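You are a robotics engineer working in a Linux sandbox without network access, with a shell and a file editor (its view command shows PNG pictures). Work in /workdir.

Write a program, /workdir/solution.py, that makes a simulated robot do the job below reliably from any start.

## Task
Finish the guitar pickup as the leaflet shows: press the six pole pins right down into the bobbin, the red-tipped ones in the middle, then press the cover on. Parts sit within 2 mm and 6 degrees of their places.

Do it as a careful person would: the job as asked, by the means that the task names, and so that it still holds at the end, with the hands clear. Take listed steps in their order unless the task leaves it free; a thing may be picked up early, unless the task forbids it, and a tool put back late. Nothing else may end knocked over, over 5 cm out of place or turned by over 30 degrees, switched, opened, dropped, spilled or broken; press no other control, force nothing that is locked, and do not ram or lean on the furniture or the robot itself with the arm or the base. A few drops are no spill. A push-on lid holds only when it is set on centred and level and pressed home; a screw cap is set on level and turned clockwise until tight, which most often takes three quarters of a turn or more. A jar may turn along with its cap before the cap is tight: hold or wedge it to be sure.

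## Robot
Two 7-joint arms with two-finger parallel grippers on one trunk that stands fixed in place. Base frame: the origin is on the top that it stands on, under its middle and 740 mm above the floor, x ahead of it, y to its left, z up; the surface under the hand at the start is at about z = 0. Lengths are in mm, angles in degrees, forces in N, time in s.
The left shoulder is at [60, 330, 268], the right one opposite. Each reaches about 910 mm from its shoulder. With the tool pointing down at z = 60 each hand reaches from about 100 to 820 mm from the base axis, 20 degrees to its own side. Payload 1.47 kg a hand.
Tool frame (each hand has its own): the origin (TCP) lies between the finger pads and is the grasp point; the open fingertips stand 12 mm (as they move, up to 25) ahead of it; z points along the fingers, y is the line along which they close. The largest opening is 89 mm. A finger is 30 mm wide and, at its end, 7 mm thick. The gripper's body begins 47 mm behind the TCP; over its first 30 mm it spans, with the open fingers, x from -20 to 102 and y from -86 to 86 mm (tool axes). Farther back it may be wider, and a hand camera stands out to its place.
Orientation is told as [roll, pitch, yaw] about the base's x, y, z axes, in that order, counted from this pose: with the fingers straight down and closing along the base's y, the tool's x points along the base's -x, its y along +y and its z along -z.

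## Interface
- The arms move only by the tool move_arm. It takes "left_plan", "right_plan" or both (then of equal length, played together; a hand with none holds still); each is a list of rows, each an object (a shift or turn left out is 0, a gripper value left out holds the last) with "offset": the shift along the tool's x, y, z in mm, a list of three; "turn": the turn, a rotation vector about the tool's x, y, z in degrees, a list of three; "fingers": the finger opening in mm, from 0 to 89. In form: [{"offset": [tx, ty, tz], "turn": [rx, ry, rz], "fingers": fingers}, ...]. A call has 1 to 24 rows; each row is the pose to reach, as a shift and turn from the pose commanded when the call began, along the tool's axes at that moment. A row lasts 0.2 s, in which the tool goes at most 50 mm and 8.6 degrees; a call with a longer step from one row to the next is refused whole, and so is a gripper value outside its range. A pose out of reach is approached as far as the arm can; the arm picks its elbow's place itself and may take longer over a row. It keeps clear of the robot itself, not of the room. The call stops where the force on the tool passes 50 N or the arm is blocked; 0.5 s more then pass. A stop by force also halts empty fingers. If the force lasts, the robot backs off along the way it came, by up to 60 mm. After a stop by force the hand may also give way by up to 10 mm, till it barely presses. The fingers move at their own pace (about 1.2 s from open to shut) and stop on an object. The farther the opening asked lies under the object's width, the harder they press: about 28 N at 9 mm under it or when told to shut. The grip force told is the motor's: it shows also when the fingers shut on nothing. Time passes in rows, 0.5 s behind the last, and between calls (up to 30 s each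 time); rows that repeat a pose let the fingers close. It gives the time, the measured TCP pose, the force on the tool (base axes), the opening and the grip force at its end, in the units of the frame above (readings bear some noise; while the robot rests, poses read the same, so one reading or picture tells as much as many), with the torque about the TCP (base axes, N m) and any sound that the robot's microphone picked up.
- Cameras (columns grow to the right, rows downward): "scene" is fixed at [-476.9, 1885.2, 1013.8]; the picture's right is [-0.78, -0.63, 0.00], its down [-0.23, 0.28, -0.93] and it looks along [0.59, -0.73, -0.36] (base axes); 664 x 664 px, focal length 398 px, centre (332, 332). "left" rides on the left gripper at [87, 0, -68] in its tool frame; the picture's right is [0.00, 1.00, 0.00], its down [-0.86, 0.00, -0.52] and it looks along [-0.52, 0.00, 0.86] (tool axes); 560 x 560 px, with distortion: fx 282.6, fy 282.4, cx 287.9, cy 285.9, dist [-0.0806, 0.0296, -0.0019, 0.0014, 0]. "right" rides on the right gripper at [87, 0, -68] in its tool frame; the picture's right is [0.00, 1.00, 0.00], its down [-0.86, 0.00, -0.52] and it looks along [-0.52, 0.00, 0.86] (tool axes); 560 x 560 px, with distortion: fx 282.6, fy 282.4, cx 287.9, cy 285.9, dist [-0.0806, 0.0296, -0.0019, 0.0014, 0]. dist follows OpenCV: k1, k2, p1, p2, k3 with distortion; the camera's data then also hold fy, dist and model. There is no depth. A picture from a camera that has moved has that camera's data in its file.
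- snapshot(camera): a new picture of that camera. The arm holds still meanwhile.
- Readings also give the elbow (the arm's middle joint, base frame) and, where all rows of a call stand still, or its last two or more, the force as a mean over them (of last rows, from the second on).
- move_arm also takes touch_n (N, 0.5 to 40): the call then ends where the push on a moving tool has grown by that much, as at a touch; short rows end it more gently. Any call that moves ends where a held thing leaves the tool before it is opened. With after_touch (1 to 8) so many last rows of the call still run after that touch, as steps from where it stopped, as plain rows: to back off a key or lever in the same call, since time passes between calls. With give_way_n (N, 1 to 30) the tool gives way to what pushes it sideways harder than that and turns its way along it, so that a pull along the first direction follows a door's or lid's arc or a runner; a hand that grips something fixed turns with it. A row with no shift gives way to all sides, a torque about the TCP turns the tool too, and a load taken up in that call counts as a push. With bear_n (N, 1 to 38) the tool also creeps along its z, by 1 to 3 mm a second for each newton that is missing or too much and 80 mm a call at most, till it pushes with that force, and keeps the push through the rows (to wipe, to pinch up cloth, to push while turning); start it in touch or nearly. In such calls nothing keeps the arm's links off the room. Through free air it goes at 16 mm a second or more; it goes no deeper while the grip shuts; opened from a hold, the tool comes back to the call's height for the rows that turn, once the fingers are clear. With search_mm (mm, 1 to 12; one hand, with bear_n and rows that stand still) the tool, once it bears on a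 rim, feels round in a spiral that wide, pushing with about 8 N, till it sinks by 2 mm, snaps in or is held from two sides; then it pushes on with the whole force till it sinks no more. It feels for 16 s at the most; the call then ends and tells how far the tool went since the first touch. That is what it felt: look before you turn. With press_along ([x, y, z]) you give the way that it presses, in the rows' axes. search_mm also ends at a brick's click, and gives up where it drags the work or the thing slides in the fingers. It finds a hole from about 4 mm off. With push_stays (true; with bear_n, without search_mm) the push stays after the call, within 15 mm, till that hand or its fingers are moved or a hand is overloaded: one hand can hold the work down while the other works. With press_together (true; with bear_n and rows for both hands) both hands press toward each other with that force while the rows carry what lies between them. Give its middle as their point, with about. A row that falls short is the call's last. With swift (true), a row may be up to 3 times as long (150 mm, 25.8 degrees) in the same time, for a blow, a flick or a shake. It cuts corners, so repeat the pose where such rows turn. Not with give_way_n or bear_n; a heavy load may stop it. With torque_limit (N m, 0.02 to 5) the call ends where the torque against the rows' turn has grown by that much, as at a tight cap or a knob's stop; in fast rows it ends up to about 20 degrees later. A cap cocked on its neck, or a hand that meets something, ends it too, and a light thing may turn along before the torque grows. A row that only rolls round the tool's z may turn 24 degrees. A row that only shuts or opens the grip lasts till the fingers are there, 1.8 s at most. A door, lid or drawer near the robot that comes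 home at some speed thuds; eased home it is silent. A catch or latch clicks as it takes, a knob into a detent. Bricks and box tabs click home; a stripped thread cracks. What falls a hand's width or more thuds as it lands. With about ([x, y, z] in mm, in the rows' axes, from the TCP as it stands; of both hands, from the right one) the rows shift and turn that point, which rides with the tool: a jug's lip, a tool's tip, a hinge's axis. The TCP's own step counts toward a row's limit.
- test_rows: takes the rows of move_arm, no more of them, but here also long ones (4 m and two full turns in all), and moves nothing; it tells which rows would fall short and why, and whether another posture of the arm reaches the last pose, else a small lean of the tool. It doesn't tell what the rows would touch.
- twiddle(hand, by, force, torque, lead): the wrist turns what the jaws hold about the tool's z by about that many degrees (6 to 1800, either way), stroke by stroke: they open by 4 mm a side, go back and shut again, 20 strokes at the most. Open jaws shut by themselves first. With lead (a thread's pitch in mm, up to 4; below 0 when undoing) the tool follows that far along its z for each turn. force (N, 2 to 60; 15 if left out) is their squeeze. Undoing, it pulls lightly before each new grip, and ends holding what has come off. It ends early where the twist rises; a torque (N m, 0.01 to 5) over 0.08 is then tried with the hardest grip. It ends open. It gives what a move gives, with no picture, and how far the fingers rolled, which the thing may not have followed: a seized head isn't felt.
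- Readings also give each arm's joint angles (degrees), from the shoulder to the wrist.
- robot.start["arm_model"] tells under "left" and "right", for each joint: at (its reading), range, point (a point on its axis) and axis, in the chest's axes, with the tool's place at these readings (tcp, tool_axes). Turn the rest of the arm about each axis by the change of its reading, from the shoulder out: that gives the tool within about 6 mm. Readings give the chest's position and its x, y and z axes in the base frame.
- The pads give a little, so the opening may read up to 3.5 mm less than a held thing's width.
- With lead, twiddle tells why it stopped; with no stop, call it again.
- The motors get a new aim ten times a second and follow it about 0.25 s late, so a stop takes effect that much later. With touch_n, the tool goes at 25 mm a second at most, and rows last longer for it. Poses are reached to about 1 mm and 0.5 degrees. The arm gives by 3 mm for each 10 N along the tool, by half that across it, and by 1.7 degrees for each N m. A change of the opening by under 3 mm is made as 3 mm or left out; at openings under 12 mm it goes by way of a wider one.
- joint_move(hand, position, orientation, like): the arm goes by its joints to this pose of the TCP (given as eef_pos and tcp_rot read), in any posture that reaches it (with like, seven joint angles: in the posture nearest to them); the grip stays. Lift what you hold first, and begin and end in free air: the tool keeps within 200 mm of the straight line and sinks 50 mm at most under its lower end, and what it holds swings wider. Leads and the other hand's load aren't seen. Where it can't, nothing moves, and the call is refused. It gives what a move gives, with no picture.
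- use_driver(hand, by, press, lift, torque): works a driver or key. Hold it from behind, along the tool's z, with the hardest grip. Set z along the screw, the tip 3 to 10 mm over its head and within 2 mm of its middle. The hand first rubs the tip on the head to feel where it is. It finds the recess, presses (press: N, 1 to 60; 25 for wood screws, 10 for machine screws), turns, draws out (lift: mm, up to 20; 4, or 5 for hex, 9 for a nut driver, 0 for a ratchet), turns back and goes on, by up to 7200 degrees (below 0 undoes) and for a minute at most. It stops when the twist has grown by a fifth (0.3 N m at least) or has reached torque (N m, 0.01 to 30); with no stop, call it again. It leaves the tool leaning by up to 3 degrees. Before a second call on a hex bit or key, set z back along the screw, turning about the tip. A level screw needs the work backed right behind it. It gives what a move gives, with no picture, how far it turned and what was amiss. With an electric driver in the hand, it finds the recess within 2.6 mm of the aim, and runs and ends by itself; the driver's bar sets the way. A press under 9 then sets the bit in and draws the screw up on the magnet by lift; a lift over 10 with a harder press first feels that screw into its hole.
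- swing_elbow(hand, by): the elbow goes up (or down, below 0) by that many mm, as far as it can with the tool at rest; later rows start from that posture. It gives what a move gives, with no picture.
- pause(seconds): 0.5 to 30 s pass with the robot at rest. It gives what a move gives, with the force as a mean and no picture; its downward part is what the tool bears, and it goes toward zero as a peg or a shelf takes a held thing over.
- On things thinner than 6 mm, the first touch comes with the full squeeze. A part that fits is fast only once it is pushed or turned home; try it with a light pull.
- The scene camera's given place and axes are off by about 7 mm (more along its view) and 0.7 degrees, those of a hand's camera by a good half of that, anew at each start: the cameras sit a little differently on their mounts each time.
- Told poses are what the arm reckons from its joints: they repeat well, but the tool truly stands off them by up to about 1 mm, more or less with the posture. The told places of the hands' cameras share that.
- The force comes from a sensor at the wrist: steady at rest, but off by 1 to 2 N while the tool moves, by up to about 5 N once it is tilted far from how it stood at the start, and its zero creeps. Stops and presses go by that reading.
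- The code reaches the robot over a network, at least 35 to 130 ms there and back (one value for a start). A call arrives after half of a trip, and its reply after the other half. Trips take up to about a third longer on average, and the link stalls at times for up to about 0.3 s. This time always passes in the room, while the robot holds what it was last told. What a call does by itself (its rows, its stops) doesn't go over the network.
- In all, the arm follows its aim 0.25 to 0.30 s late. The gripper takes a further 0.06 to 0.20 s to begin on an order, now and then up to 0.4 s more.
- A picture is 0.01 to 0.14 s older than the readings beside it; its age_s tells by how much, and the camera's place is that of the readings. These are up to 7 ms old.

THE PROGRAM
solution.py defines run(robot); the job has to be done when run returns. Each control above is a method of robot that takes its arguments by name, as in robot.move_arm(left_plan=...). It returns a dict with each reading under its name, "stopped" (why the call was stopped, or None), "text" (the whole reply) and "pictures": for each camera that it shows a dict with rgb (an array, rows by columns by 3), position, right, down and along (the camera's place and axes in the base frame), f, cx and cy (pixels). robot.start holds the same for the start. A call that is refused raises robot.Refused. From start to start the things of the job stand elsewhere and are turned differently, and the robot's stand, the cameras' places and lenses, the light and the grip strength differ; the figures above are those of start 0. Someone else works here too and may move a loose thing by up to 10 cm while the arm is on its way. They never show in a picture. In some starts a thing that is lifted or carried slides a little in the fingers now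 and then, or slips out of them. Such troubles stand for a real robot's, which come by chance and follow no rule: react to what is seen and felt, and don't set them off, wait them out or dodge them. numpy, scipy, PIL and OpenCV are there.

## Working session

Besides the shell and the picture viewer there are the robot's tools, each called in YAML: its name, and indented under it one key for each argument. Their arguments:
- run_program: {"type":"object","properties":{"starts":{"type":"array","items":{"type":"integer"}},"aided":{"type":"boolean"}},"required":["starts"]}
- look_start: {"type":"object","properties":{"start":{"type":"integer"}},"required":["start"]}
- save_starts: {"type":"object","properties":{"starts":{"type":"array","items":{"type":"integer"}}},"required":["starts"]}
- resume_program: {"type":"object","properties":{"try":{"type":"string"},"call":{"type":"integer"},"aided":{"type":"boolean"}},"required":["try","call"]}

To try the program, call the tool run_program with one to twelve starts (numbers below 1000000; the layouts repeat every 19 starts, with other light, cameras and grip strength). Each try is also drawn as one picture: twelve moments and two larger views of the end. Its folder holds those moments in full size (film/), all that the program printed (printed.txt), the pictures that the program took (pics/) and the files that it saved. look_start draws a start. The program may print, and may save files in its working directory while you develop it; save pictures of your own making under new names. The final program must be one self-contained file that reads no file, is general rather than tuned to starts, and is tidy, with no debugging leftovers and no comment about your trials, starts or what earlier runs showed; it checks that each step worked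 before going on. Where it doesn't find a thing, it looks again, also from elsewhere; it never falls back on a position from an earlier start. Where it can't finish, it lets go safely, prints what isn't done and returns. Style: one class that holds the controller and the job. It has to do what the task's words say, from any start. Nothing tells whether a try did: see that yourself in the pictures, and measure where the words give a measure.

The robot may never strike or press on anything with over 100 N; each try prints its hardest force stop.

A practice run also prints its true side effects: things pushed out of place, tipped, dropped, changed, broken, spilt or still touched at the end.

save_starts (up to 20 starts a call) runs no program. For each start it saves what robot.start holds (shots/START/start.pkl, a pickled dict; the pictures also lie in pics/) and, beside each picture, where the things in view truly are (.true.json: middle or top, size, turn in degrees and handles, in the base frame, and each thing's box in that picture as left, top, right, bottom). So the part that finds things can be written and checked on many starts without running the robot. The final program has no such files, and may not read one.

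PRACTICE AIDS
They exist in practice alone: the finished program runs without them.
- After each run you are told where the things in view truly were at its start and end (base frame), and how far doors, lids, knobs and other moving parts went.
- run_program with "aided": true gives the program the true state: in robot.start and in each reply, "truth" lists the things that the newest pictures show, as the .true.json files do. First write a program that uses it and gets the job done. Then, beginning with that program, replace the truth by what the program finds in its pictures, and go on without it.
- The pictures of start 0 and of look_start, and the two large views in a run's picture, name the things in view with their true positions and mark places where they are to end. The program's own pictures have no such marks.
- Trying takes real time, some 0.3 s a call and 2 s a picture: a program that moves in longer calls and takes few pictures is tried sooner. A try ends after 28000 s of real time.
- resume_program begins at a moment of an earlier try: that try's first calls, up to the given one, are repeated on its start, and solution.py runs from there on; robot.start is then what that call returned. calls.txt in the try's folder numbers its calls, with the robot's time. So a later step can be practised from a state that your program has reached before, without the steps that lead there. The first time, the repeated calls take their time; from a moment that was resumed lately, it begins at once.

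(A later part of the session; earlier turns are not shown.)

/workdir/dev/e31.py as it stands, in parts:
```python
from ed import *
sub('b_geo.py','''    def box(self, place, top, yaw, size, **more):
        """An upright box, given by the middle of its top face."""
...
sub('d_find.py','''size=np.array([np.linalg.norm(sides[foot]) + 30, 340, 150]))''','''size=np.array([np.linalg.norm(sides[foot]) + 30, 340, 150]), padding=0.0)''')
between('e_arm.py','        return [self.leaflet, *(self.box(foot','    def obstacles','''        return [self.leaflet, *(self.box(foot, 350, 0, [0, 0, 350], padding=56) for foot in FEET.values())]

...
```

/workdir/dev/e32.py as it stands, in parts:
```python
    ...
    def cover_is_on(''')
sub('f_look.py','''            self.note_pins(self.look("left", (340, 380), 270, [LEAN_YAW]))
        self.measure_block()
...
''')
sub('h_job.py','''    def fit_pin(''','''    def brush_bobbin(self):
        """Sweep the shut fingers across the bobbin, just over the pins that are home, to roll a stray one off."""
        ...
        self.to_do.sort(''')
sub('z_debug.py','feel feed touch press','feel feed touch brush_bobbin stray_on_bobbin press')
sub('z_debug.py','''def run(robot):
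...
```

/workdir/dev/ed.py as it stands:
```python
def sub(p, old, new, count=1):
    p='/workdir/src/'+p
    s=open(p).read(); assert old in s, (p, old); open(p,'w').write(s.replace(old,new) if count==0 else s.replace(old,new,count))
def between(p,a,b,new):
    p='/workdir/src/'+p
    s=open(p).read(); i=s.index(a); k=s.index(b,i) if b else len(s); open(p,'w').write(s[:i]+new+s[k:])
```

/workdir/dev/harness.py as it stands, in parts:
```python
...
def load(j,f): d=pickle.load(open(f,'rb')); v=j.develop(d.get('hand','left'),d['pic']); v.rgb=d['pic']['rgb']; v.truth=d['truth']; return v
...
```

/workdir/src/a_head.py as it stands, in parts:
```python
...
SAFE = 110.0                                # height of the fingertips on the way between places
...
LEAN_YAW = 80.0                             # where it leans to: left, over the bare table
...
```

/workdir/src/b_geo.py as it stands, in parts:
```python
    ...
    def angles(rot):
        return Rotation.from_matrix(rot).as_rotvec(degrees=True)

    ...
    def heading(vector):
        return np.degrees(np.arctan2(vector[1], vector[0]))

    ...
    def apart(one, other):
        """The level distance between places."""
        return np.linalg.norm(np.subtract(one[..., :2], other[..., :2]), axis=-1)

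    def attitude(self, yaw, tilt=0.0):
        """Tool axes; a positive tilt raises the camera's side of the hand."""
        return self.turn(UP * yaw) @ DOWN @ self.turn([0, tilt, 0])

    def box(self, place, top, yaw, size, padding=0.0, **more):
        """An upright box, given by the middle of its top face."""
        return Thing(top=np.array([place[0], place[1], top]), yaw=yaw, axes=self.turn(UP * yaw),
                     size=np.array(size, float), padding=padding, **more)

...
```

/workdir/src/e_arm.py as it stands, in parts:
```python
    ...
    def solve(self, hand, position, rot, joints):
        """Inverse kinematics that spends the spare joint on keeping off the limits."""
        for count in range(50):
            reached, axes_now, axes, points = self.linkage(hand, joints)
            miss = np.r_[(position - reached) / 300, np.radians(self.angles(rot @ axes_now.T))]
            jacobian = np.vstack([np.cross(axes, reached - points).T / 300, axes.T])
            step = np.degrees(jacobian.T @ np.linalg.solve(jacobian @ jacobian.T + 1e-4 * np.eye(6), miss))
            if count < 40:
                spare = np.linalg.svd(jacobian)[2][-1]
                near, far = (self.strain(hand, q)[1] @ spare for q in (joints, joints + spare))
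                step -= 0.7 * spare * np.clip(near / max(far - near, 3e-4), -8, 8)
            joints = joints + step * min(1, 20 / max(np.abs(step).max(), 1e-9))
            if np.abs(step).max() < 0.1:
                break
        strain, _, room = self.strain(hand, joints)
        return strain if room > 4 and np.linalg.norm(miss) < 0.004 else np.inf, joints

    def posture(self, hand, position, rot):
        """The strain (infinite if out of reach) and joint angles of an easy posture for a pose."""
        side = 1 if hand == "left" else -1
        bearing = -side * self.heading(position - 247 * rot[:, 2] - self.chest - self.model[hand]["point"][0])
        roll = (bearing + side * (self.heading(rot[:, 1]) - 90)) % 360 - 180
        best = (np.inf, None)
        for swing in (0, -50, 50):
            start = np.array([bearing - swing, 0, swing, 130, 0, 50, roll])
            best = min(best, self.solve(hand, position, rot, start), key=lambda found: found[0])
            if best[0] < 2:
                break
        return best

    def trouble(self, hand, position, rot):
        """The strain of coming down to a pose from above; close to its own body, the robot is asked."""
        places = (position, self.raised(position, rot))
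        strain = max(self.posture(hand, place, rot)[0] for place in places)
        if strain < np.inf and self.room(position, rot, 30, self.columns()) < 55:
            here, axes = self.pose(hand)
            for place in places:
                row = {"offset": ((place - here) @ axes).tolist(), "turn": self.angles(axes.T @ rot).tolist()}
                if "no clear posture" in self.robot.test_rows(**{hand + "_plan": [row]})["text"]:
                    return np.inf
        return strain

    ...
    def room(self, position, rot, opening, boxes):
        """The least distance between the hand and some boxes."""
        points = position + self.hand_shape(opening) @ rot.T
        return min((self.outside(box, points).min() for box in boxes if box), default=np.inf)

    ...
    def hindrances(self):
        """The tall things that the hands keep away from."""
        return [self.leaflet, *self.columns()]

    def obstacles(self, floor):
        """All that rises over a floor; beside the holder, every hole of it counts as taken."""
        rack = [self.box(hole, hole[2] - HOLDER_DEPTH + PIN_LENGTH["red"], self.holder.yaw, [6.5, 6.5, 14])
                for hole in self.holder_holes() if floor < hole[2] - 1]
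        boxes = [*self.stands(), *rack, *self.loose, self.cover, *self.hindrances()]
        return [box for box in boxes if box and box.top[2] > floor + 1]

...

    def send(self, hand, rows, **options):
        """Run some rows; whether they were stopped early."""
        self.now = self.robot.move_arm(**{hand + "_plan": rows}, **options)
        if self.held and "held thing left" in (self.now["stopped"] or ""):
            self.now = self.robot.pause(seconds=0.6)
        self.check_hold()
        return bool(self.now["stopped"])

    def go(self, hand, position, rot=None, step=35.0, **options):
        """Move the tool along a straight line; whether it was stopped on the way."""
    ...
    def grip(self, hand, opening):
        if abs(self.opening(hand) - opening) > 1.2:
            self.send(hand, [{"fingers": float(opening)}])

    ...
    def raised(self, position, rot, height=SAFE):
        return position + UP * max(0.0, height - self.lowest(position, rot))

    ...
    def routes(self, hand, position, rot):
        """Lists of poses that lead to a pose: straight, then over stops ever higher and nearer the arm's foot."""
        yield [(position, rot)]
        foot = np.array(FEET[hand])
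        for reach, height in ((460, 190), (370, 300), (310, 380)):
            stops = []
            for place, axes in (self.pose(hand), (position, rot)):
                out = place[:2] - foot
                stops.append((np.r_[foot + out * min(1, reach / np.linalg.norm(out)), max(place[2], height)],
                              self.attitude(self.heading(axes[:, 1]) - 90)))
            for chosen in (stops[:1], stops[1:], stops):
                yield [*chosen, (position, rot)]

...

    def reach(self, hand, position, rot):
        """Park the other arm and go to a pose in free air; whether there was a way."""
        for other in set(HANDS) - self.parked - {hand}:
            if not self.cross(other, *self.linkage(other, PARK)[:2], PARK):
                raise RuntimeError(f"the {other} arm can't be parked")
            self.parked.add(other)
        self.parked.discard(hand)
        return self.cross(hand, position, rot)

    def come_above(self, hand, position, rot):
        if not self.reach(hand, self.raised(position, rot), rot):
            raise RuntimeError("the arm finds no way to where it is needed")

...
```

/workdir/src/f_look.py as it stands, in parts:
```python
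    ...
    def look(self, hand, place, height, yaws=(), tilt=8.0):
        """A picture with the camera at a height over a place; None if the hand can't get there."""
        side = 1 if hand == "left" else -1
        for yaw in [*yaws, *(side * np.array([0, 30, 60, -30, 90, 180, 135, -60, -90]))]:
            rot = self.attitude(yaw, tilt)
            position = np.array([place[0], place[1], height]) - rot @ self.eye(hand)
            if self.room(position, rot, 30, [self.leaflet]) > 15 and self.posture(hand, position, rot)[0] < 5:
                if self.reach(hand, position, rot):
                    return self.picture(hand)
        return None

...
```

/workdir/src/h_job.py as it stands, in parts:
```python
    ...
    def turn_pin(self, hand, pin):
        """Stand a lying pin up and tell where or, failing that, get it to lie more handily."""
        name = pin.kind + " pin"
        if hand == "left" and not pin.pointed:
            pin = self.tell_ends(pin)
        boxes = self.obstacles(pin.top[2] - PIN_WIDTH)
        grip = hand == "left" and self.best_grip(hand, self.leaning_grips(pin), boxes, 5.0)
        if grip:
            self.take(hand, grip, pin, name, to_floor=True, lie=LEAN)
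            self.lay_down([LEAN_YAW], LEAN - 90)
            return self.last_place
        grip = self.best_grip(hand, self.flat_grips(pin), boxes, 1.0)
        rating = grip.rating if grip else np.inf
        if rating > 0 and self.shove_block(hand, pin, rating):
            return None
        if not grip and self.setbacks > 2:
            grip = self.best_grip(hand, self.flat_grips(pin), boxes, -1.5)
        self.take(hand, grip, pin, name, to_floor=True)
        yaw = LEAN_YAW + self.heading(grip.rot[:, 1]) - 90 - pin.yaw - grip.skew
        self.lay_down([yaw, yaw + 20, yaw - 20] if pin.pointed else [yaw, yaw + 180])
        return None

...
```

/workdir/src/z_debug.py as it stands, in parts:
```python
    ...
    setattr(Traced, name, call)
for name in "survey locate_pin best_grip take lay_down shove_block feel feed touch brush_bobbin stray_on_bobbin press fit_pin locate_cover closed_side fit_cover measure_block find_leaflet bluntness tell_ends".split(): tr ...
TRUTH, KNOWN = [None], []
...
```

run_program:
  starts: [300,301,302,303,304,305,306,307,308,309,310,311]
  aided: false

```text
start 300: the program ran to its end; ended at 611 s after 339 calls; force stops 0; side effects: none; picture: runs/037_start300/film.png
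truly, at the start (base frame, mm): clamped pickup bobbin middle [245.0, -10.0, 29.0], turned -90.0 degrees; plain pole pin middle [229.0, 144.0, 22.0], turned -90.0 degrees; plain pole pin middle [229.0, 96.0, 22.0], turned -90.0 degrees; red-tipped pole pin middle [229.0, 120.0, 23.0], turned -90.0 degrees; red-tipped pole pin middle [261.0, 96.0, 23.0], turned -90.0 degrees; plain pole pin middle [281.0, 158.0, 13.0], turned 4.0 degrees; plain pole pin middle [261.0, 120.0, 22.0], turned -90.0 degrees; cream pickup cover middle [271.0, -169.0, 17.0], turned -175.0 degrees; pickup leaflet middle [502.0, -74.0, 133.0], turned -86.0 degrees; pickup board middle [255.0, -10.0, 9.0], turned -90.0 degrees
truly, at the end (base frame, mm): clamped pickup bobbin middle [245.0, -10.0, 29.0], turned -90.0 degrees; plain pole pin middle [245.0, 5.0, 41.0], turned -103.0 degrees; plain pole pin middle [245.0, 16.0, 41.0], turned -89.0 degrees; red-tipped pole pin middle [245.0, -15.0, 42.0], turned -180.0 degrees; red-tipped pole pin middle [245.0, -5.0, 42.0], turned -90.0 degrees; plain pole pin middle [245.0, -36.0, 41.0], turned -80.0 degrees; plain pole pin middle [245.0, -26.0, 41.0], turned -89.0 degrees; cream pickup cover middle [245.0, -10.0, 41.0], turned -90.0 degrees; pickup board middle [255.0, -10.0, 9.0], turned -90.0 degrees; pickup leaflet middle [502.0, -74.0, 133.0], turned -86.0 degrees

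start 301: the program ran to its end; ended at 907 s after 466 calls; force stops 0; side effects: none; picture: runs/037_start301/film.png
truly, at the start (base frame, mm): clamped pickup bobbin middle [245.0, -60.0, 29.0], turned -90.0 degrees; plain pole pin middle [229.0, 94.0, 22.0], turned -90.0 degrees; plain pole pin middle [206.0, 27.0, 13.0], turned -30.0 degrees; red-tipped pole pin middle [229.0, 70.0, 23.0], turned -90.0 degrees; red-tipped pole pin middle [256.0, 22.0, 13.0], turned -144.0 degrees; plain pole pin middle [250.0, 139.0, 3.0], turned 94.0 degrees; plain pole pin middle [261.0, 70.0, 22.0], turned -90.0 degrees; cream pickup cover middle [314.0, -207.0, 17.0], turned 70.0 degrees; pickup leaflet middle [508.0, -65.0, 133.0], turned -101.0 degrees; pickup board middle [255.0, -60.0, 9.0], turned -90.0 degrees
truly, at the end (base frame, mm): clamped pickup bobbin middle [245.0, -78.0, 29.0], turned -89.0 degrees; plain pole pin middle [245.0, -63.0, 41.0], turned -90.0 degrees; plain pole pin middle [245.0, -104.0, 41.0], turned -97.0 degrees; red-tipped pole pin middle [245.0, -73.0, 42.0], turned -89.0 degrees; red-tipped pole pin middle [245.0, -83.0, 42.0], turned -92.0 degrees; plain pole pin middle [245.0, -52.0, 41.0], turned 71.0 degrees; plain pole pin middle [245.0, -94.0, 41.0], turned -112.0 degrees; cream pickup cover middle [245.0, -78.0, 41.0], turned 91.0 degrees; pickup board middle [255.0, -60.0, 9.0], turned -90.0 degrees; pickup leaflet middle [508.0, -65.0, 133.0], turned -101.0 degrees

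start 302: the program ran to its end; ended at 1091 s after 553 calls; force stops 0; side effects: none; picture: runs/037_start302/film.png
truly, at the start (base frame, mm): clamped pickup bobbin middle [253.0, -16.0, 29.0], turned -86.0 degrees; plain pole pin middle [234.0, 182.0, 3.0], turned -137.0 degrees; plain pole pin middle [230.0, 89.0, 22.0], turned -86.0 degrees; red-tipped pole pin middle [227.0, 155.0, 13.0], turned -123.0 degrees; red-tipped pole pin middle [315.0, 25.0, 13.0], turned 171.0 degrees; plain pole pin middle [310.0, 171.0, 13.0], turned -160.0 degrees; plain pole pin middle [260.0, 115.0, 22.0], turned -86.0 degrees; cream pickup cover middle [201.0, -128.0, 17.0], turned -6.0 degrees; pickup leaflet middle [547.0, 47.0, 133.0], turned -89.0 degrees; pickup board middle [263.0, -16.0, 9.0], turned -86.0 degrees
truly, at the end (base frame, mm): clamped pickup bobbin middle [253.0, -17.0, 29.0], turned -86.0 degrees; plain pole pin middle [255.0, -43.0, 41.0], turned -53.0 degrees; plain pole pin middle [254.0, -32.0, 41.0], turned -86.0 degrees; red-tipped pole pin middle [253.0, -22.0, 42.0], turned -128.0 degrees; red-tipped pole pin middle [253.0, -11.0, 42.0], turned 46.0 degrees; plain pole pin middle [251.0, 9.0, 41.0], turned 4.0 degrees; plain pole pin middle [252.0, -1.0, 41.0], turned 93.0 degrees; cream pickup cover middle [253.0, -17.0, 41.0], turned 94.0 degrees; pickup board middle [263.0, -16.0, 9.0], turned -86.0 degrees; pickup leaflet middle [547.0, 47.0, 133.0], turned -89.0 degrees
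Looking again: the red pin left the fingers.
Looking again: the plain pin left the fingers.
Looking again: the plain pin left the fingers.

start 303: the program ran to its end; ended at 2855 s after 1374 calls; force stops 0; side effects: pu pole3 on the floor; picture: runs/037_start303/film.png
truly, at the start (base frame, mm): clamped pickup bobbin middle [256.0, -210.0, 29.0], turned -110.0 degrees; plain pole pin middle [229.0, -53.0, 22.0], turned -91.0 degrees; plain pole pin middle [228.0, -101.0, 22.0], turned -91.0 degrees; red-tipped pole pin middle [229.0, -77.0, 23.0], turned -91.0 degrees; red-tipped pole pin middle [338.0, -134.0, 13.0], turned -110.0 degrees; plain pole pin middle [272.0, -11.0, 3.0], turned 69.0 degrees; plain pole pin middle [301.0, -80.0, 13.0], turned 121.0 degrees; cream pickup cover middle [249.0, -407.0, 14.0], turned -146.0 degrees; pickup board middle [253.0, -207.0, 9.0], turned -91.0 degrees; pickup leaflet middle [520.0, -311.0, 133.0], turned -96.0 degrees
truly, at the end (base frame, mm): clamped pickup bobbin middle [257.0, -210.0, 29.0], turned -110.0 degrees; cream pickup cover middle [250.0, -407.0, 14.0], turned -147.0 degrees; pickup leaflet middle [520.0, -311.0, 133.0], turned -96.0 degrees; pickup board middle [253.0, -207.0, 9.0], turned -91.0 degrees
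Looking again: the red pin left the fingers.
Looking again: no red pin is to be had.
Looking again: there is no room to take the plain pin.
Looking again: the plain pin left the fingers.
Looking again: no red pin is to be had.
Looking again: no red pin is to be had.
Looking again: the plain pin left the fingers.
Looking again: no red pin is to be had.
Looking again: no red pin is to be had.
Looking again: no red pin is to be had.
Looking again: no red pin is to be had.
Looking again: no red pin is to be had.
Looking again: no red pin is to be had.
Looking again: no red pin is to be had.
Looking again: no red pin is to be had.
Looking again: no red pin is to be had.
Looking again: no red pin is to be had.
Looking again: no red pin is to be had.
Looking again: no red pin is to be had.
Not done: 1 pins and the cover are not pressed home.

start 304: the program ran to its end; ended at 876 s after 434 calls; force stops 0; side effects: none; picture: runs/037_start304/film.png
truly, at the start (base frame, mm): clamped pickup bobbin middle [297.0, -76.0, 29.0], turned -138.0 degrees; plain pole pin middle [217.0, 157.0, 22.0], turned -85.0 degrees; plain pole pin middle [221.0, 109.0, 22.0], turned -85.0 degrees; red-tipped pole pin middle [219.0, 133.0, 23.0], turned -85.0 degrees; red-tipped pole pin middle [253.0, 112.0, 23.0], turned -85.0 degrees; plain pole pin middle [317.0, 160.0, 13.0], turned 6.0 degrees; plain pole pin middle [251.0, 136.0, 22.0], turned -85.0 degrees; cream pickup cover middle [306.0, -202.0, 10.0], turned -1.0 degrees; pickup leaflet middle [510.0, -57.0, 133.0], turned -94.0 degrees; pickup board middle [257.0, 6.0, 9.0], turned -85.0 degrees
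truly, at the end (base frame, mm): clamped pickup bobbin middle [297.0, -76.0, 29.0], turned -138.0 degrees; plain pole pin middle [285.0, -87.0, 41.0], turned -153.0 degrees; plain pole pin middle [278.0, -94.0, 41.0], turned -138.0 degrees; red-tipped pole pin middle [301.0, -73.0, 42.0], turned -138.0 degrees; red-tipped pole pin middle [293.0, -80.0, 42.0], turned -138.0 degrees; plain pole pin middle [316.0, -59.0, 41.0], turned -99.0 degrees; plain pole pin middle [308.0, -66.0, 41.0], turned -113.0 degrees; cream pickup cover middle [297.0, -76.0, 41.0], turned -138.0 degrees; pickup board middle [257.0, 6.0, 9.0], turned -85.0 degrees; pickup leaflet middle [510.0, -57.0, 133.0], turned -94.0 degrees
Looking again: the fingers didn't get the plain pin.

start 305: the program ran to its end; ended at 611 s after 343 calls; force stops 0; side effects: none; picture: runs/037_start305/film.png
truly, at the start (base frame, mm): clamped pickup bobbin middle [248.0, -106.0, 29.0], turned -88.0 degrees; plain pole pin middle [228.0, 47.0, 22.0], turned -88.0 degrees; plain pole pin middle [229.0, -1.0, 22.0], turned -88.0 degrees; red-tipped pole pin middle [228.0, 23.0, 23.0], turned -88.0 degrees; red-tipped pole pin middle [261.0, 0.0, 23.0], turned -88.0 degrees; plain pole pin middle [329.0, 82.0, 13.0], turned -127.0 degrees; plain pole pin middle [260.0, 24.0, 22.0], turned -88.0 degrees; cream pickup cover middle [310.0, -219.0, 17.0], turned -142.0 degrees; pickup leaflet middle [547.0, -94.0, 133.0], turned -92.0 degrees; pickup board middle [258.0, -106.0, 9.0], turned -88.0 degrees
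truly, at the end (base frame, mm): clamped pickup bobbin middle [248.0, -107.0, 29.0], turned -88.0 degrees; plain pole pin middle [249.0, -122.0, 41.0], turned -89.0 degrees; plain pole pin middle [248.0, -81.0, 41.0], turned -89.0 degrees; red-tipped pole pin middle [248.0, -112.0, 42.0], turned -89.0 degrees; red-tipped pole pin middle [248.0, -102.0, 42.0], turned -89.0 degrees; plain pole pin middle [249.0, -133.0, 41.0], turned -82.0 degrees; plain pole pin middle [248.0, -91.0, 41.0], turned -89.0 degrees; cream pickup cover middle [248.0, -107.0, 41.0], turned -88.0 degrees; pickup board middle [258.0, -106.0, 9.0], turned -88.0 degrees; pickup leaflet middle [547.0, -94.0, 133.0], turned -92.0 degrees

start 306: the program ran to its end; ended at 815 s after 437 calls; force stops 0; side effects: none; picture: runs/037_start306/film.png
truly, at the start (base frame, mm): clamped pickup bobbin middle [244.0, -30.0, 29.0], turned -170.0 degrees; plain pole pin middle [230.0, 151.0, 22.0], turned -90.0 degrees; plain pole pin middle [243.0, 75.0, 13.0], turned -86.0 degrees; red-tipped pole pin middle [200.0, 165.0, 13.0], turned -85.0 degrees; red-tipped pole pin middle [262.0, 103.0, 23.0], turned -90.0 degrees; plain pole pin middle [317.0, 145.0, 13.0], turned -99.0 degrees; plain pole pin middle [262.0, 127.0, 22.0], turned -90.0 degrees; cream pickup cover middle [252.0, -179.0, 17.0], turned 108.0 degrees; pickup leaflet middle [516.0, -118.0, 133.0], turned -85.0 degrees; pickup board middle [256.0, -3.0, 9.0], turned -90.0 degrees
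truly, at the end (base frame, mm): clamped pickup bobbin middle [244.0, -31.0, 29.0], turned -170.0 degrees; plain pole pin middle [229.0, -33.0, 41.0], turned 179.0 degrees; plain pole pin middle [218.0, -35.0, 41.0], turned -167.0 degrees; red-tipped pole pin middle [249.0, -30.0, 42.0], turned -162.0 degrees; red-tipped pole pin middle [239.0, -31.0, 42.0], turned -171.0 degrees; plain pole pin middle [270.0, -26.0, 41.0], turned 163.0 degrees; plain pole pin middle [259.0, -28.0, 41.0], turned -170.0 degrees; cream pickup cover middle [244.0, -31.0, 41.0], turned 10.0 degrees; pickup board middle [256.0, -3.0, 9.0], turned -90.0 degrees; pickup leaflet middle [516.0, -118.0, 133.0], turned -85.0 degrees

start 307: the program ran to its end; ended at 984 s after 489 calls; force stops 0; side effects: none; picture: runs/037_start307/film.png
truly, at the start (base frame, mm): clamped pickup bobbin middle [243.0, -65.0, 29.0], turned -95.0 degrees; plain pole pin middle [239.0, 90.0, 22.0], turned -95.0 degrees; plain pole pin middle [235.0, 42.0, 22.0], turned -95.0 degrees; red-tipped pole pin middle [237.0, 66.0, 23.0], turned -95.0 degrees; red-tipped pole pin middle [276.0, 22.0, 13.0], turned -107.0 degrees; plain pole pin middle [336.0, 51.0, 13.0], turned 176.0 degrees; plain pole pin middle [313.0, 44.0, 13.0], turned 138.0 degrees; cream pickup cover middle [183.0, -182.0, 17.0], turned -123.0 degrees; pickup leaflet middle [517.0, -200.0, 133.0], turned -99.0 degrees; pickup board middle [253.0, -65.0, 9.0], turned -95.0 degrees
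truly, at the end (base frame, mm): clamped pickup bobbin middle [241.0, -82.0, 29.0], turned -95.0 degrees; plain pole pin middle [240.0, -98.0, 41.0], turned -82.0 degrees; plain pole pin middle [243.0, -67.0, 41.0], turned -95.0 degrees; red-tipped pole pin middle [241.0, -87.0, 42.0], turned -95.0 degrees; red-tipped pole pin middle [242.0, -77.0, 42.0], turned -114.0 degrees; plain pole pin middle [244.0, -56.0, 41.0], turned -140.0 degrees; plain pole pin middle [239.0, -108.0, 41.0], turned -116.0 degrees; cream pickup cover middle [241.0, -82.0, 41.0], turned -95.0 degrees; pickup board middle [253.0, -66.0, 9.0], turned -95.0 degrees; pickup leaflet middle [517.0, -200.0, 133.0], turned -99.0 degrees
Looking again: the plain pin left the fingers.

start 308: the program ran to its end; ended at 1169 s after 566 calls; force stops 0; side effects: none; picture: runs/037_start308/film.png
truly, at the start (base frame, mm): clamped pickup bobbin middle [245.0, -10.0, 29.0], turned -90.0 degrees; plain pole pin middle [221.0, 73.0, 13.0], turned -119.0 degrees; red-tipped pole pin middle [209.0, 161.0, 13.0], turned 74.0 degrees; red-tipped pole pin middle [261.0, 96.0, 23.0], turned -90.0 degrees; plain pole pin middle [303.0, 191.0, 3.0], turned -158.0 degrees; plain pole pin middle [300.0, 102.0, 13.0], turned -124.0 degrees; cream pickup cover middle [210.0, -121.0, 17.0], turned 7.0 degrees; pickup leaflet middle [517.0, -84.0, 133.0], turned -76.0 degrees; pickup board middle [255.0, -10.0, 9.0], turned -90.0 degrees
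truly, at the end (base frame, mm): clamped pickup bobbin middle [245.0, -29.0, 29.0], turned -89.0 degrees; plain pole pin middle [245.0, -13.0, 41.0], turned 98.0 degrees; plain pole pin middle [246.0, -55.0, 41.0], turned -113.0 degrees; red-tipped pole pin middle [245.0, -34.0, 42.0], turned 93.0 degrees; red-tipped pole pin middle [245.0, -24.0, 42.0], turned 91.0 degrees; plain pole pin middle [245.0, -44.0, 41.0], turned 93.0 degrees; plain pole pin middle [245.0, -3.0, 41.0], turned 70.0 degrees; cream pickup cover middle [245.0, -29.0, 41.0], turned -89.0 degrees; pickup board middle [255.0, -10.0, 9.0], turned -90.0 degrees; pickup leaflet middle [517.0, -84.0, 133.0], turned -76.0 degrees
Looking again: there is no room to take the red pin.
Looking again: there is no room to take the red pin.

start 309: the program ran to its end; ended at 909 s after 446 calls; force stops 0; side effects: none; picture: runs/037_start309/film.png
truly, at the start (base frame, mm): clamped pickup bobbin middle [246.0, -23.0, 29.0], turned -90.0 degrees; plain pole pin middle [326.0, 192.0, 3.0], turned 11.0 degrees; plain pole pin middle [299.0, 96.0, 13.0], turned -155.0 degrees; cream pickup cover middle [233.0, -185.0, 17.0], turned -4.0 degrees; pickup leaflet middle [512.0, -107.0, 133.0], turned -102.0 degrees; pickup board middle [256.0, -23.0, 9.0], turned -90.0 degrees
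truly, at the end (base frame, mm): clamped pickup bobbin middle [246.0, -23.0, 29.0], turned -90.0 degrees; plain pole pin middle [246.0, -7.0, 41.0], turned 0.0 degrees; plain pole pin middle [246.0, -39.0, 41.0], turned 90.0 degrees; red-tipped pole pin middle [246.0, -28.0, 42.0], turned 71.0 degrees; red-tipped pole pin middle [246.0, -18.0, 42.0], turned 91.0 degrees; plain pole pin middle [247.0, -49.0, 41.0], turned -79.0 degrees; plain pole pin middle [246.0, 3.0, 41.0], turned 73.0 degrees; cream pickup cover middle [246.0, -23.0, 41.0], turned 91.0 degrees; pickup board middle [256.0, -23.0, 9.0], turned -90.0 degrees; pickup leaflet middle [512.0, -107.0, 133.0], turned -102.0 degrees; guitar body board middle [232.0, -10.0, -162.0], turned -90.0 degrees
truly, parts that move: brown carton front bottom flap turns from 90 (shut) to 0 (open) degrees: 0.2 at the start, 0.2 to 0.2 on the way, 0.2 at the end
Looking again: the plain pin left the fingers.

start 310: the program ran to its end; ended at 784 s after 428 calls; force stops 0; side effects: none; picture: runs/037_start310/film.png
truly, at the start (base frame, mm): clamped pickup bobbin middle [245.0, -110.0, 29.0], turned -90.0 degrees; plain pole pin middle [229.0, 44.0, 22.0], turned -90.0 degrees; plain pole pin middle [229.0, -4.0, 22.0], turned -90.0 degrees; red-tipped pole pin middle [229.0, 20.0, 23.0], turned -90.0 degrees; red-tipped pole pin middle [261.0, -4.0, 23.0], turned -90.0 degrees; plain pole pin middle [318.0, 79.0, 13.0], turned -123.0 degrees; plain pole pin middle [261.0, 20.0, 22.0], turned -90.0 degrees; cream pickup cover middle [273.0, -222.0, 17.0], turned -43.0 degrees; pickup leaflet middle [526.0, -12.0, 133.0], turned -81.0 degrees; pickup board middle [255.0, -110.0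, 9.0], turned -90.0 degrees
truly, at the end (base frame, mm): clamped pickup bobbin middle [245.0, -110.0, 29.0], turned -90.0 degrees; plain pole pin middle [245.0, -95.0, 41.0], turned -76.0 degrees; plain pole pin middle [245.0, -84.0, 41.0], turned -90.0 degrees; red-tipped pole pin middle [245.0, -115.0, 42.0], turned -91.0 degrees; red-tipped pole pin middle [245.0, -105.0, 42.0], turned -109.0 degrees; plain pole pin middle [245.0, -136.0, 41.0], turned 101.0 degrees; plain pole pin middle [245.0, -126.0, 41.0], turned -90.0 degrees; cream pickup cover middle [245.0, -110.0, 41.0], turned -90.0 degrees; pickup board middle [255.0, -110.0, 9.0], turned -90.0 degrees; pickup leaflet middle [526.0, -12.0, 133.0], turned -81.0 degrees
Looking again: the plain pin left the fingers.
Looking again: the plain pin left the fingers.

start 311: the program ran to its end; ended at 930 s after 482 calls; force stops 0; side effects: none; picture: runs/037_start311/film.png
truly, at the start (base frame, mm): clamped pickup bobbin middle [272.0, -115.0, 29.0], turned -63.0 degrees; plain pole pin middle [287.0, 74.0, 13.0], turned -30.0 degrees; cream pickup cover middle [279.0, -272.0, 17.0], turned 157.0 degrees; pickup leaflet middle [538.0, -174.0, 133.0], turned -96.0 degrees; pickup board middle [255.0, -110.0, 9.0], turned -90.0 degrees
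truly, at the end (base frame, mm): clamped pickup bobbin middle [272.0, -115.0, 29.0], turned -63.0 degrees; plain pole pin middle [284.0, -138.0, 41.0], turned -60.0 degrees; plain pole pin middle [279.0, -129.0, 41.0], turned -63.0 degrees; red-tipped pole pin middle [275.0, -120.0, 42.0], turned -82.0 degrees; red-tipped pole pin middle [270.0, -111.0, 42.0], turned -63.0 degrees; plain pole pin middle [260.0, -92.0, 41.0], turned -115.0 degrees; plain pole pin middle [265.0, -101.0, 41.0], turned -63.0 degrees; cream pickup cover middle [272.0, -115.0, 41.0], turned 117.0 degrees; pickup board middle [255.0, -110.0, 9.0], turned -90.0 degrees; pickup leaflet middle [538.0, -174.0, 133.0], turned -96.0 degrees
Looking again: the fingers didn't get the red pin.
```

View /workdir/runs/037_start303/film.png

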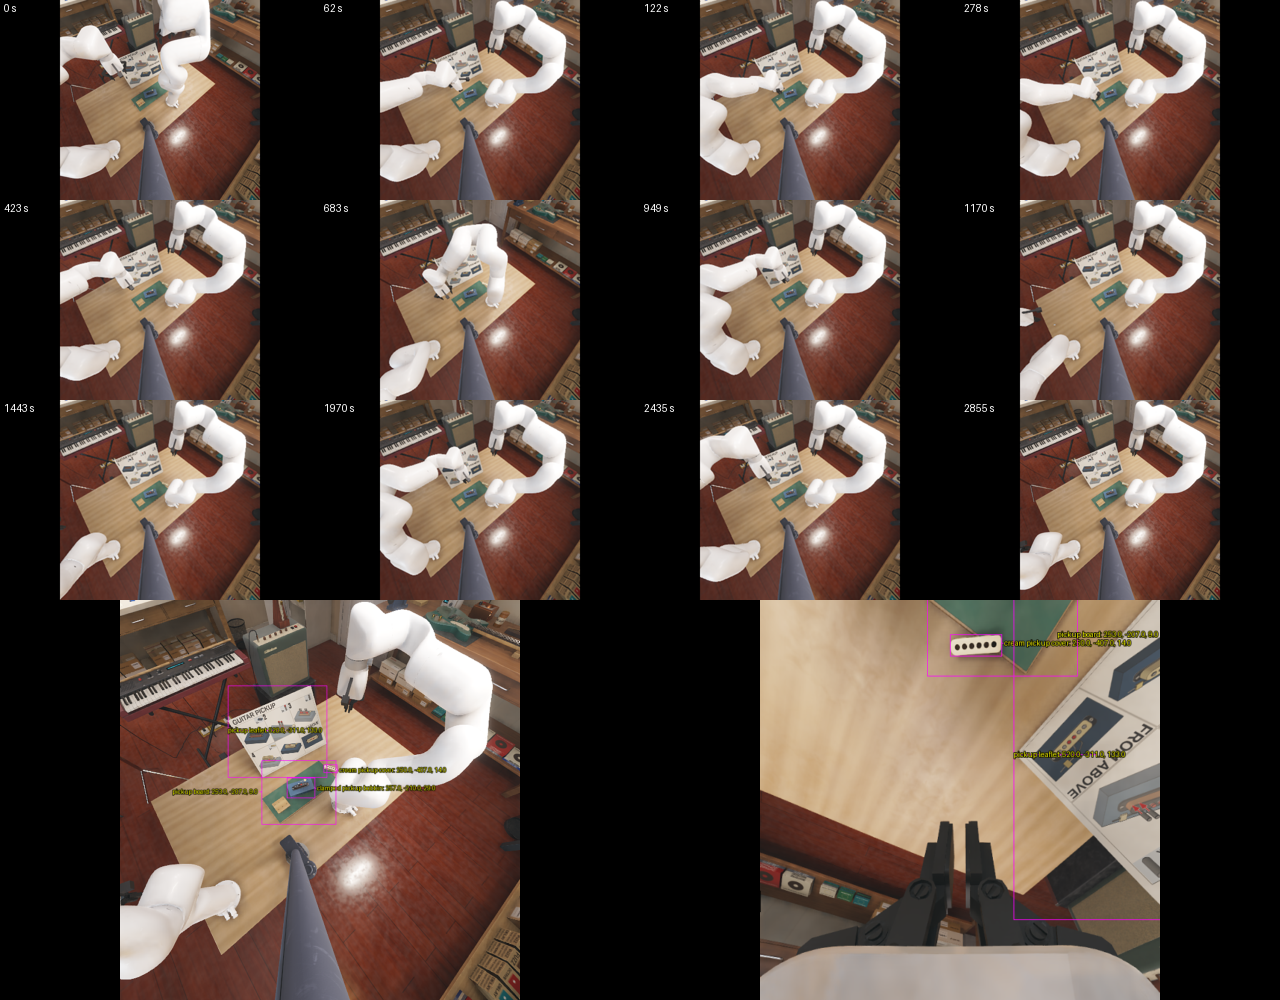

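```bash
cd /workdir/runs/037_start303; ls | head; head -c 1500 printed.txt; grep -n "left the\|thud\|held thing" calls.txt | head; sed -n 40,90p calls.txt | cut -c1-260
```

```text
calls.txt
film
film.png
pics
printed.txt
solution.py
Looking again: the red pin left the fingers.
Looking again: no red pin is to be had.
Looking again: there is no room to take the plain pin.
Looking again: the plain pin left the fingers.
Looking again: no red pin is to be had.
Looking again: no red pin is to be had.
Looking again: the plain pin left the fingers.
Looking again: no red pin is to be had.
Looking again: no red pin is to be had.
Looking again: no red pin is to be had.
Looking again: no red pin is to be had.
Looking again: no red pin is to be had.
Looking again: no red pin is to be had.
Looking again: no red pin is to be had.
Looking again: no red pin is to be had.
Looking again: no red pin is to be had.
Looking again: no red pin is to be had.
Looking again: no red pin is to be had.
Looking again: no red pin is to be had.
Not done: 1 pins and the cover are not pressed home.
40 64.0 s joint_move
41 65.0 s move_arm
42 66.5 s move_arm
43 69.7 s move_arm
44 72.7 s move_arm
45 74.2 s move_arm
46 75.4 s move_arm
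47 76.8 s move_arm
48 78.1 s move_arm
49 79.3 s move_arm
50 79.5 s test_rows
51 79.5 s test_rows
52 82.3 s joint_move
53 82.4 s snapshot
54 82.7 s test_rows
55 82.7 s test_rows
56 84.1 s joint_move
57 85.1 s move_arm
58 86.5 s move_arm
59 89.8 s move_arm
60 93.6 s move_arm
61 95.4 s move_arm
62 96.9 s move_arm
63 98.2 s joint_move
64 98.2 s snapshot
65 108.1 s joint_move
66 108.2 s snapshot
67 109.7 s move_arm
68 113.8 s joint_move
69 115.1 s move_arm
70 116.1 s move_arm
71 119.3 s move_arm
72 122.3 s move_arm
73 123.5 s move_arm
74 124.4 s move_arm
75 126.2 s move_arm
76 129.8 s joint_move
77 132.7 s joint_move
78 132.8 s snapshot
79 134.9 s joint_move
80 135.0 s snapshot
81 141.8 s joint_move
82 141.8 s snapshot
83 147.1 s joint_move
84 147.2 s snapshot
85 149.3 s joint_move
86 149.4 s snapshot
87 151.5 s move_arm
88 152.6 s joint_move
89 152.6 s snapshot
90 156.1 s joint_move
```

```bash
cd /workdir/runs; python3 - <<'E'
import glob,re,numpy as np
for f in sorted(glob.glob('0[123]*/trace.txt')):
    L=open(f).read().split('\n')
    last=-100
    for i,l in enumerate(L):
        if 'RAISED' in l and 'left the fingers' in l and i>last+8:
            last=i
            mv=[x for x in L[max(0,i-6):i+1] if re.search(r' (swing|mv\d+).* [lr] \[',x)][-2:]
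            out=[]
            for x in mv:
                m=re.search(r'([\d.]+) +(swing|mv\d+).*? [lr] \[(.*?)\] \[(.*?)\]',x)
                out.append('%s %s %s r%s'%(m[1],m[2],[int(float(c)) for c in m[3].split(',')],[int(float(c)) for c in m[4].split(',')][1:]))
            nx=[]
            for x in L[i:i+60]:
                m=re.search(r'pic \d+ (.+)',x)
                if m: nx.append(m[1][:70])
                if 'take (' in x: break
            print(f[:-10],l.split('the ')[1].split(' left')[0],'|',' -> '.join(out),'|',nx[:1])
E
```

```text
026_start79 red pin | 192.5 swing [299, 360, 300] r[68, 62] -> 195.4 swing [298, 319, 298] r[-21, 80] | ['red-t[315, 391, 3] y159 t90;']
026_start79 plain pin | 377.6 mv6 [239, 90, 135] r[0, 84] -> 379.0 swing [247, 1, 156] r[7, 84] | ['plain[247, 37, 27] y-81 t0;']
026_start80 plain pin | 861.9 swing [338, 341, 133] r[0, 170] -> 864.3 mv4 [338, 341, 56] r[0, 169] | ['plain[357, 310, 3] y9 t90;']
026_start84 red pin | 297.5 mv1 [350, 357, 23] r[68, 79] -> 300.8 mv7 [350, 357, 132] r[68, 79] | ['red-t[344, 330, 3] y169 t90;']
027_start100 plain pin | 497.5 mv1 [348, 358, 23] r[68, 79] -> 501.1 mv7 [347, 359, 132] r[68, 79] | ['plain[341, 326, 3] y169 t90;']
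027_start100 plain pin | 558.1 mv1 [339, 325, 25] r[0, -99] -> 561.7 mv7 [339, 325, 134] r[0, -99] | ['plain[338, 326, 3] y170 t90;']
027_start100 plain pin | 724.3 mv6 [343, 417, 134] r[0, -89] -> 726.6 swing [392, 105, 153] r[5, -89] | ['plain[426, 144, 3] y-16 t90;']
027_start100 plain pin | 850.8 mv7 [344, 342, 134] r[0, -100] -> 853.3 swing [344, 340, 134] r[0, -175] | []
027_start105 plain pin | 243.6 swing [319, 338, 190] r[0, 91] -> 245.4 swing [308, 359, 153] r[23, 84] | ['plain[313, 364, 3] y-3 t90;']
027_start105 plain pin | 897.0 mv4 [342, 325, 56] r[0, -100] -> 900.1 mv24 [342, 325, 47] r[0, -100] | []
027_start105 plain pin | 1065.7 mv1 [342, 416, 35] r[0, 0] -> 1067.5 mv6 [343, 416, 134] r[0, 0] | ['plain[298, 441, 3] y-118 t90;']
027_start105 plain pin | 1163.0 mv7 [296, 440, 134] r[0, 151] -> 1166.5 swing [345, 341, 134] r[0, -100] | ['plain[343, 345, 3] y-14 t90;']
027_start112 plain pin | 638.4 swing [212, 103, 190] r[0, 51] -> 644.4 swing [331, 290, 143] r[0, 105] | ['plain[342, 277, 3] y9 t90;']
027_start99 plain pin | 330.4 mv1 [324, 358, 23] r[68, 78] -> 333.7 mv7 [324, 358, 133] r[68, 78] | ['plain[318, 317, 3] y-11 t90;']
029_start105 plain pin | 994.5 mv1 [348, 361, 23] r[68, 79] -> 997.2 mv7 [347, 360, 109] r[68, 79] | []
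029_start127 red pin | 189.8 swing [349, 359, 190] r[0, 80] -> 191.3 swing [341, 329, 147] r[-16, 81] | ['red-t[346, 359, 3] y169 t90;']
029_start127 plain pin | 562.0 mv7 [348, 358, 133] r[67, 78] -> 564.3 swing [345, 361, 184] r[1, 78] | ['plain[347, 434, 3] y-6 t90;']
035_start105 plain pin | 759.5 mv7 [343, 340, 134] r[0, -100] -> 762.9 swing [344, 340, 134] r[0, 119] | []
035_start105 plain pin | 1315.8 mv1 [347, 360, 23] r[68, 80] -> 1318.8 mv7 [347, 360, 133] r[68, 80] | ['plain[340, 314, 3] y171 t90;']
035_start105 plain pin | 1499.4 swing [342, 336, 190] r[0, -179] -> 1501.3 swing [366, 205, 196] r[0, 112] | ['plain[345, 205, 3] y154 t90;']
035_start123 plain pin | 796.3 mv6 [299, 65, 134] r[0, 146] -> 797.8 swing [320, 102, 135] r[0, 137] | ['plain[286, 96, 13] y-126 t90;']
035_start123 plain pin | 1085.4 mv6 [201, 138, 134] r[0, 157] -> 1087.0 swing [291, 211, 138] r[0, 120] | ['plain[256, 172, 3] y53 t90;']
035_start123 plain pin | 1394.8 mv4 [345, 342, 56] r[0, -100] -> 1400.2 mv24 [345, 342, 34] r[0, -100] | ['plain[348, 341, 3] y170 t90;']
035_start127 plain pin | 560.0 mv1 [348, 359, 23] r[68, 79] -> 562.9 mv7 [348, 359, 131] r[68, 79] | ['plain[344, 327, 3] y-8 t90;']
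035_start127 plain pin | 1348.8 mv6 [343, 337, 134] r[0, 89] -> 1350.3 swing [400, 198, 156] r[2, 91] | ['plain[374, 300, 3] y5 t90;']
035_start127 plain pin | 1465.6 mv6 [343, 336, 134] r[0, 179] -> 1467.3 swing [399, 95, 162] r[3, 134] | ['plain[429, 165, 3] y176 t90;']
036_start128 red pin | 224.1 swing [318, 336, 133] r[0, -100] -> 226.6 mv4 [319, 336, 113] r[0, -100] | ['red-t[317, 340, 3] y170 t90;']
036_start130 plain pin | 899.9 mv1 [349, 359, 23] r[68, 80] -> 902.6 mv7 [348, 358, 114] r[68, 80] | ['plain[357, 325, 3] y-27 t90;']
036_start131 red pin | 263.9 mv6 [227, 165, 134] r[0, 95] -> 265.9 swing [284, 267, 138] r[1, 151] | ['red-t[287, 255, 3] y49 t90;']
036_start131 plain pin | 599.9 swing [211, 104, 190] r[0, 57] -> 606.2 swing [331, 293, 140] r[0, 100] | ['plain[349, 249, 3] y-175 t90;']
036_start131 plain pin | 885.6 mv6 [309, 171, 134] r[0, 33] -> 887.6 swing [345, 340, 134] r[0, 80] | ['plain[240, 533, 3] y155 t90;']
036_start132 plain pin | 900.4 mv7 [272, 1, 134] r[0, -95] -> 903.4 swing [370, 268, 137] r[0, -168] | ['plain[361, 254, 3] y18 t90;']
036_start132 plain pin | 1049.3 mv1 [348, 361, 23] r[68, 80] -> 1051.8 mv7 [348, 360, 95] r[68, 80] | ['plain[347, 336, 3] y166 t90;']
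036_start133 plain pin | 232.8 mv1 [216, 157, 48] r[0, 95] -> 237.7 mv6 [216, 157, 134] r[0, 95] | ['plain[214, 190, 13] y3 t89;']
036_start133 plain pin | 363.4 mv6 [220, 109, 135] r[0, -174] -> 365.6 swing [266, 57, 153] r[2, 130] | ['plain[255, 70, 19] y-179 t0;']
```

```bash
cd /workdir; grep -rhE "fall short|no clear posture|would reach|all rows|every row" runs/*/printed.txt runs/*/trace.txt 2>/dev/null | cut -c1-300 | sort | uniq -c | sort -rn | head -12; python3 - <<'E'
import pickle,glob
d=pickle.load(open(sorted(glob.glob('/workdir/shots/*/start.pkl'))[0],'rb')); print(d['arm_model']['left']['range'])
E
```

```text
      1 180 24 low [ 186.4 -245.9   38.4] strain 0.0 [77.6 36.5  0.  98.5  0.  45.  21.6] room 10 {'text': 'every row is in reach', 'every row is in reach': ''}
      1 180 24 high [ 186.4 -245.9  134.3] strain 0.0 [77.6 28.   0.  94.9  0.  57.1 21.6] room 10 {'text': 'left hand would fall short: row 1 (row 1: the arm would meet the other arm; short by 4.0 mm and 8.0 degrees; no clear posture reaches the last pose from here; it does with the tool turned by [-15.0, 
      1 180 0 low [ 173.  -226.    38.4] strain 0.0 [ 78.5  32.9   0.  104.7   0.   42.4  22.5] room 10 {'text': 'left hand would fall short: row 1 (row 1: the arm would meet the other arm; short by 8.0 mm and 8.0 degrees; no clear posture reaches the last pose from here; it does with the tool turned by [-1
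      1 180 0 high [ 173.  -226.   134.3] strain 0.0 [ 78.5  23.9   0.  101.3   0.   54.9  22.5] room 10 {'text': 'left hand would fall short: row 1 (row 1: the arm would meet the other arm; short by 12.0 mm and 22.0 degrees; no clear posture reaches the last pose from here; it does with the tool turned by 
      1 180 -24 low [ 159.6 -206.1   38.4] strain 0.0 [ 79.5  29.4   0.  110.6   0.   40.   23.5] room 10 {'text': 'left hand would fall short: row 1 (row 1: the arm would meet the other arm; short by 13.0 mm and 12.0 degrees; no clear posture reaches the last pose from here; it does with the tool turned by
      1 180 -24 high [ 159.6 -206.1  134.3] strain 0.0 [ 79.5  19.9   0.  107.2   0.   52.9  23.5] room 10 {'text': 'left hand would fall short: row 1 (row 1: the arm would meet the other arm; short by 73.0 mm and 105.0 degrees; no clear posture reaches the last pose from here; it does with the tool turned 
      1 0 24 low [ 159.6 -206.1   38.4] strain 0.0 [  73.6   29.6    6.3  110.5   -4.8   40.1 -153.2] room 15 {'text': 'left hand would fall short: row 1 (row 1: the arm would meet the other arm; short by 15.0 mm and 6.0 degrees; no clear posture reaches the last pose from here; it does with the tool turned
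      1 0 24 high [ 159.6 -206.1  134.3] strain 0.0 [  70.5   20.2    9.9  107.1   -4.2   53.  -153.6] room 15 {'text': 'left hand would fall short: row 1 (row 1: the arm would meet the other arm; short by 23.0 mm and 15.0 degrees; no clear posture reaches the last pose from here; it does with the tool turn
      1 0 0 low [ 173.  -226.    38.4] strain 0.0 [  71.4   33.1    7.9  104.7   -6.3   42.6 -153.3] room 10 {'text': 'left hand would fall short: row 1 (row 1: the arm would meet the other arm; short by 7.0 mm and 3.0 degrees; no clear posture reaches the last pose from here; it does with the tool turned b
      1 0 0 high [ 173.  -226.   134.3] strain 0.0 [  68.4   24.3   11.6  101.2   -5.8   55.1 -153.6] room 10 {'text': 'left hand would fall short: row 1 (row 1: the arm would meet the other arm; short by 14.0 mm and 11.0 degrees; no clear posture reaches the last pose from here; it does with the tool turne
      1 0 -24 low [ 186.4 -245.9   38.4] strain 0.0 [  69.5   36.9    9.4   98.4   -7.9   45.3 -153.3] room 10 {'text': 'every row is in reach', 'every row is in reach': ''}
      1 0 -24 high [ 186.4 -245.9  134.3] strain 0.1 [  66.7   28.6   13.1   94.9   -7.4   57.4 -153.7] room 10 {'text': 'left hand would fall short: row 1 (row 1: the arm would meet the other arm; short by 5.0 mm and 4.0 degrees; no clear posture reaches the last pose from here; it does with the tool turne
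[[-175.0, 175.0], [-116.0, 118.0], [-175.0, 175.0], [-3.0, 181.0], [-175.0, 175.0], [-95.0, 178.0], [-175.0, 175.0]]
```

```bash
cd /workdir/dev; export OMP_NUM_THREADS=1 OPENBLAS_NUM_THREADS=1; python3 - <<'E'
from ed import *
sub('b_geo.py','''    def box(self, place, top, yaw''','''    def stance(self, rot):
        """The yaw and tilt of some tool axes."""
        return np.array([self.heading(rot[:, 1]) - 90, np.degrees(np.arcsin(rot[2, 0]))])

    def box(self, place, top, yaw''')
sub('e_arm.py','''roll = (bearing + side * (self.heading(rot[:, 1]) - 90)) % 360 - 180''','''roll = (bearing + side * self.stance(rot)[0]) % 360 - 180''')
sub('e_arm.py','''self.attitude(self.heading(axes[:, 1]) - 90)))''','''self.attitude(self.stance(axes)[0])))''')
sub('h_job.py','''yaw = LEAN_YAW + self.heading(grip.rot[:, 1]) - 90 - pin.yaw - grip.skew''','''yaw = LEAN_YAW + self.stance(grip.rot)[0] - pin.yaw - grip.skew''')
between('e_arm.py','''            here, axes = self.pose(hand)
            for place in places:''','''        return strain
''','''            if any("no clear posture" in self.rehearse(hand, [(place, rot)]) for place in places):
                return np.inf
''')
sub('e_arm.py','''    def send(self, hand, rows, **options):''','''    def rows_to(self, hand, poses):
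        here, axes = self.pose(hand)
        return [{"offset": ((place - here) @ axes).tolist(), "turn": self.angles(axes.T @ rot).tolist()}
                for place, rot in poses]

    def rehearse(self, hand, poses):
        """What the robot says of a way through some poses, without moving."""
        return self.robot.test_rows(**{hand + "_plan": self.rows_to(hand, poses)})["text"]

    def send(self, hand, rows, **options):''')
sub('e_arm.py','''    def reach(self, hand, position, rot):''','''    def skim(self, position, rot):
        """The lowest place at or over a given one where the hand and a pin in it are clear of everything."""
        boxes = self.obstacles(0)
        places = [self.raised(position, rot, height) for height in np.arange(40, SAFE + 1, 10)]
        return next((place for place in places if self.room(place, rot, 14, boxes) > 25), places[-1])

    def low_ways(self, hand, position, rot):
        """Lists of poses, a row apart, that lead low over the table to a pose, turning either way round."""
        here, axes = self.pose(hand)
        yaw, tilt = self.stance(rot) - self.stance(axes)
        for turn in sorted((yaw % 360, yaw % 360 - 360), key=abs):
            count = int(max(self.apart(here, position) / 20, np.hypot(turn, tilt) / 7)) + 2
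            rots = [self.attitude(*self.stance(axes) + by) for by in np.linspace([0, 0], [turn, tilt], count)]
            places = np.linspace(here, position, count)
            places[1:-1, 2] = 0
            needs = np.array([self.skim(*pose)[2] for pose in zip(places, rots)])
            places[:, 2] = [(needs - 12 * np.abs(np.arange(count) - row)).max() for row in range(count)]
            yield list(zip(places, rots))

    def can_follow(self, hand, poses):
        """Whether the arm gets through some poses without a change of posture, and off the tall things."""
        joints = np.array(self.now[hand + "_joint angles"])
        for pose in poses:
            strain, joints = self.solve(hand, *pose, joints)
            if strain > 8 or self.room(*pose, 14, self.hindrances()) < 8:
                return False
        return "every row is in reach" in self.rehearse(hand, poses)

    def glide(self, hand, position, rot):
        """Carry a held pin to a pose, or just over it, so low that it can't fall far; whether there was a way."""
        if not self.held or self.held.name == "cover":
            return False
        for way in self.low_ways(hand, position, rot):
            if self.can_follow(hand, [*way[::len(way) // 16 + 1], way[-1], (position, rot)]):
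                self.go(hand, way[0][0], step=20)
                for first in range(0, len(way), 23):
                    if self.send(hand, self.rows_to(hand, way[first:first + 24])):
                        raise RuntimeError("the arm was stopped on its way")
                self.go(hand, self.skim(position, rot), rot, step=20)
                return True
        return False

    def reach(self, hand, position, rot):''')
sub('e_arm.py','''        if not self.reach(hand, self.raised(position, rot), rot):''','''        if not (self.glide(hand, position, rot) or self.reach(hand, self.raised(position, rot), rot)):''')
sub('f_look.py','''                if self.reach(hand, position, rot):''','''                if self.glide(hand, position, rot) or self.reach(hand, position, rot):''')
sub('z_debug.py','''"survey locate_pin''','''"survey glide can_follow locate_pin''')
E
sed -n '/def trouble/,/def fingertip/p' ../src/e_arm.py; sh build.sh
```

```text
    def trouble(self, hand, position, rot):
        """The strain of coming down to a pose from above; close to its own body, the robot is asked."""
        places = (position, self.raised(position, rot))
        strain = max(self.posture(hand, place, rot)[0] for place in places)
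        if strain < np.inf and self.room(position, rot, 30, self.columns()) < 55:
            if any("no clear posture" in self.rehearse(hand, [(place, rot)]) for place in places):
                return np.inf
        return strain

    @staticmethod
    def fingertip(opening):
1473 ../solution.py
```

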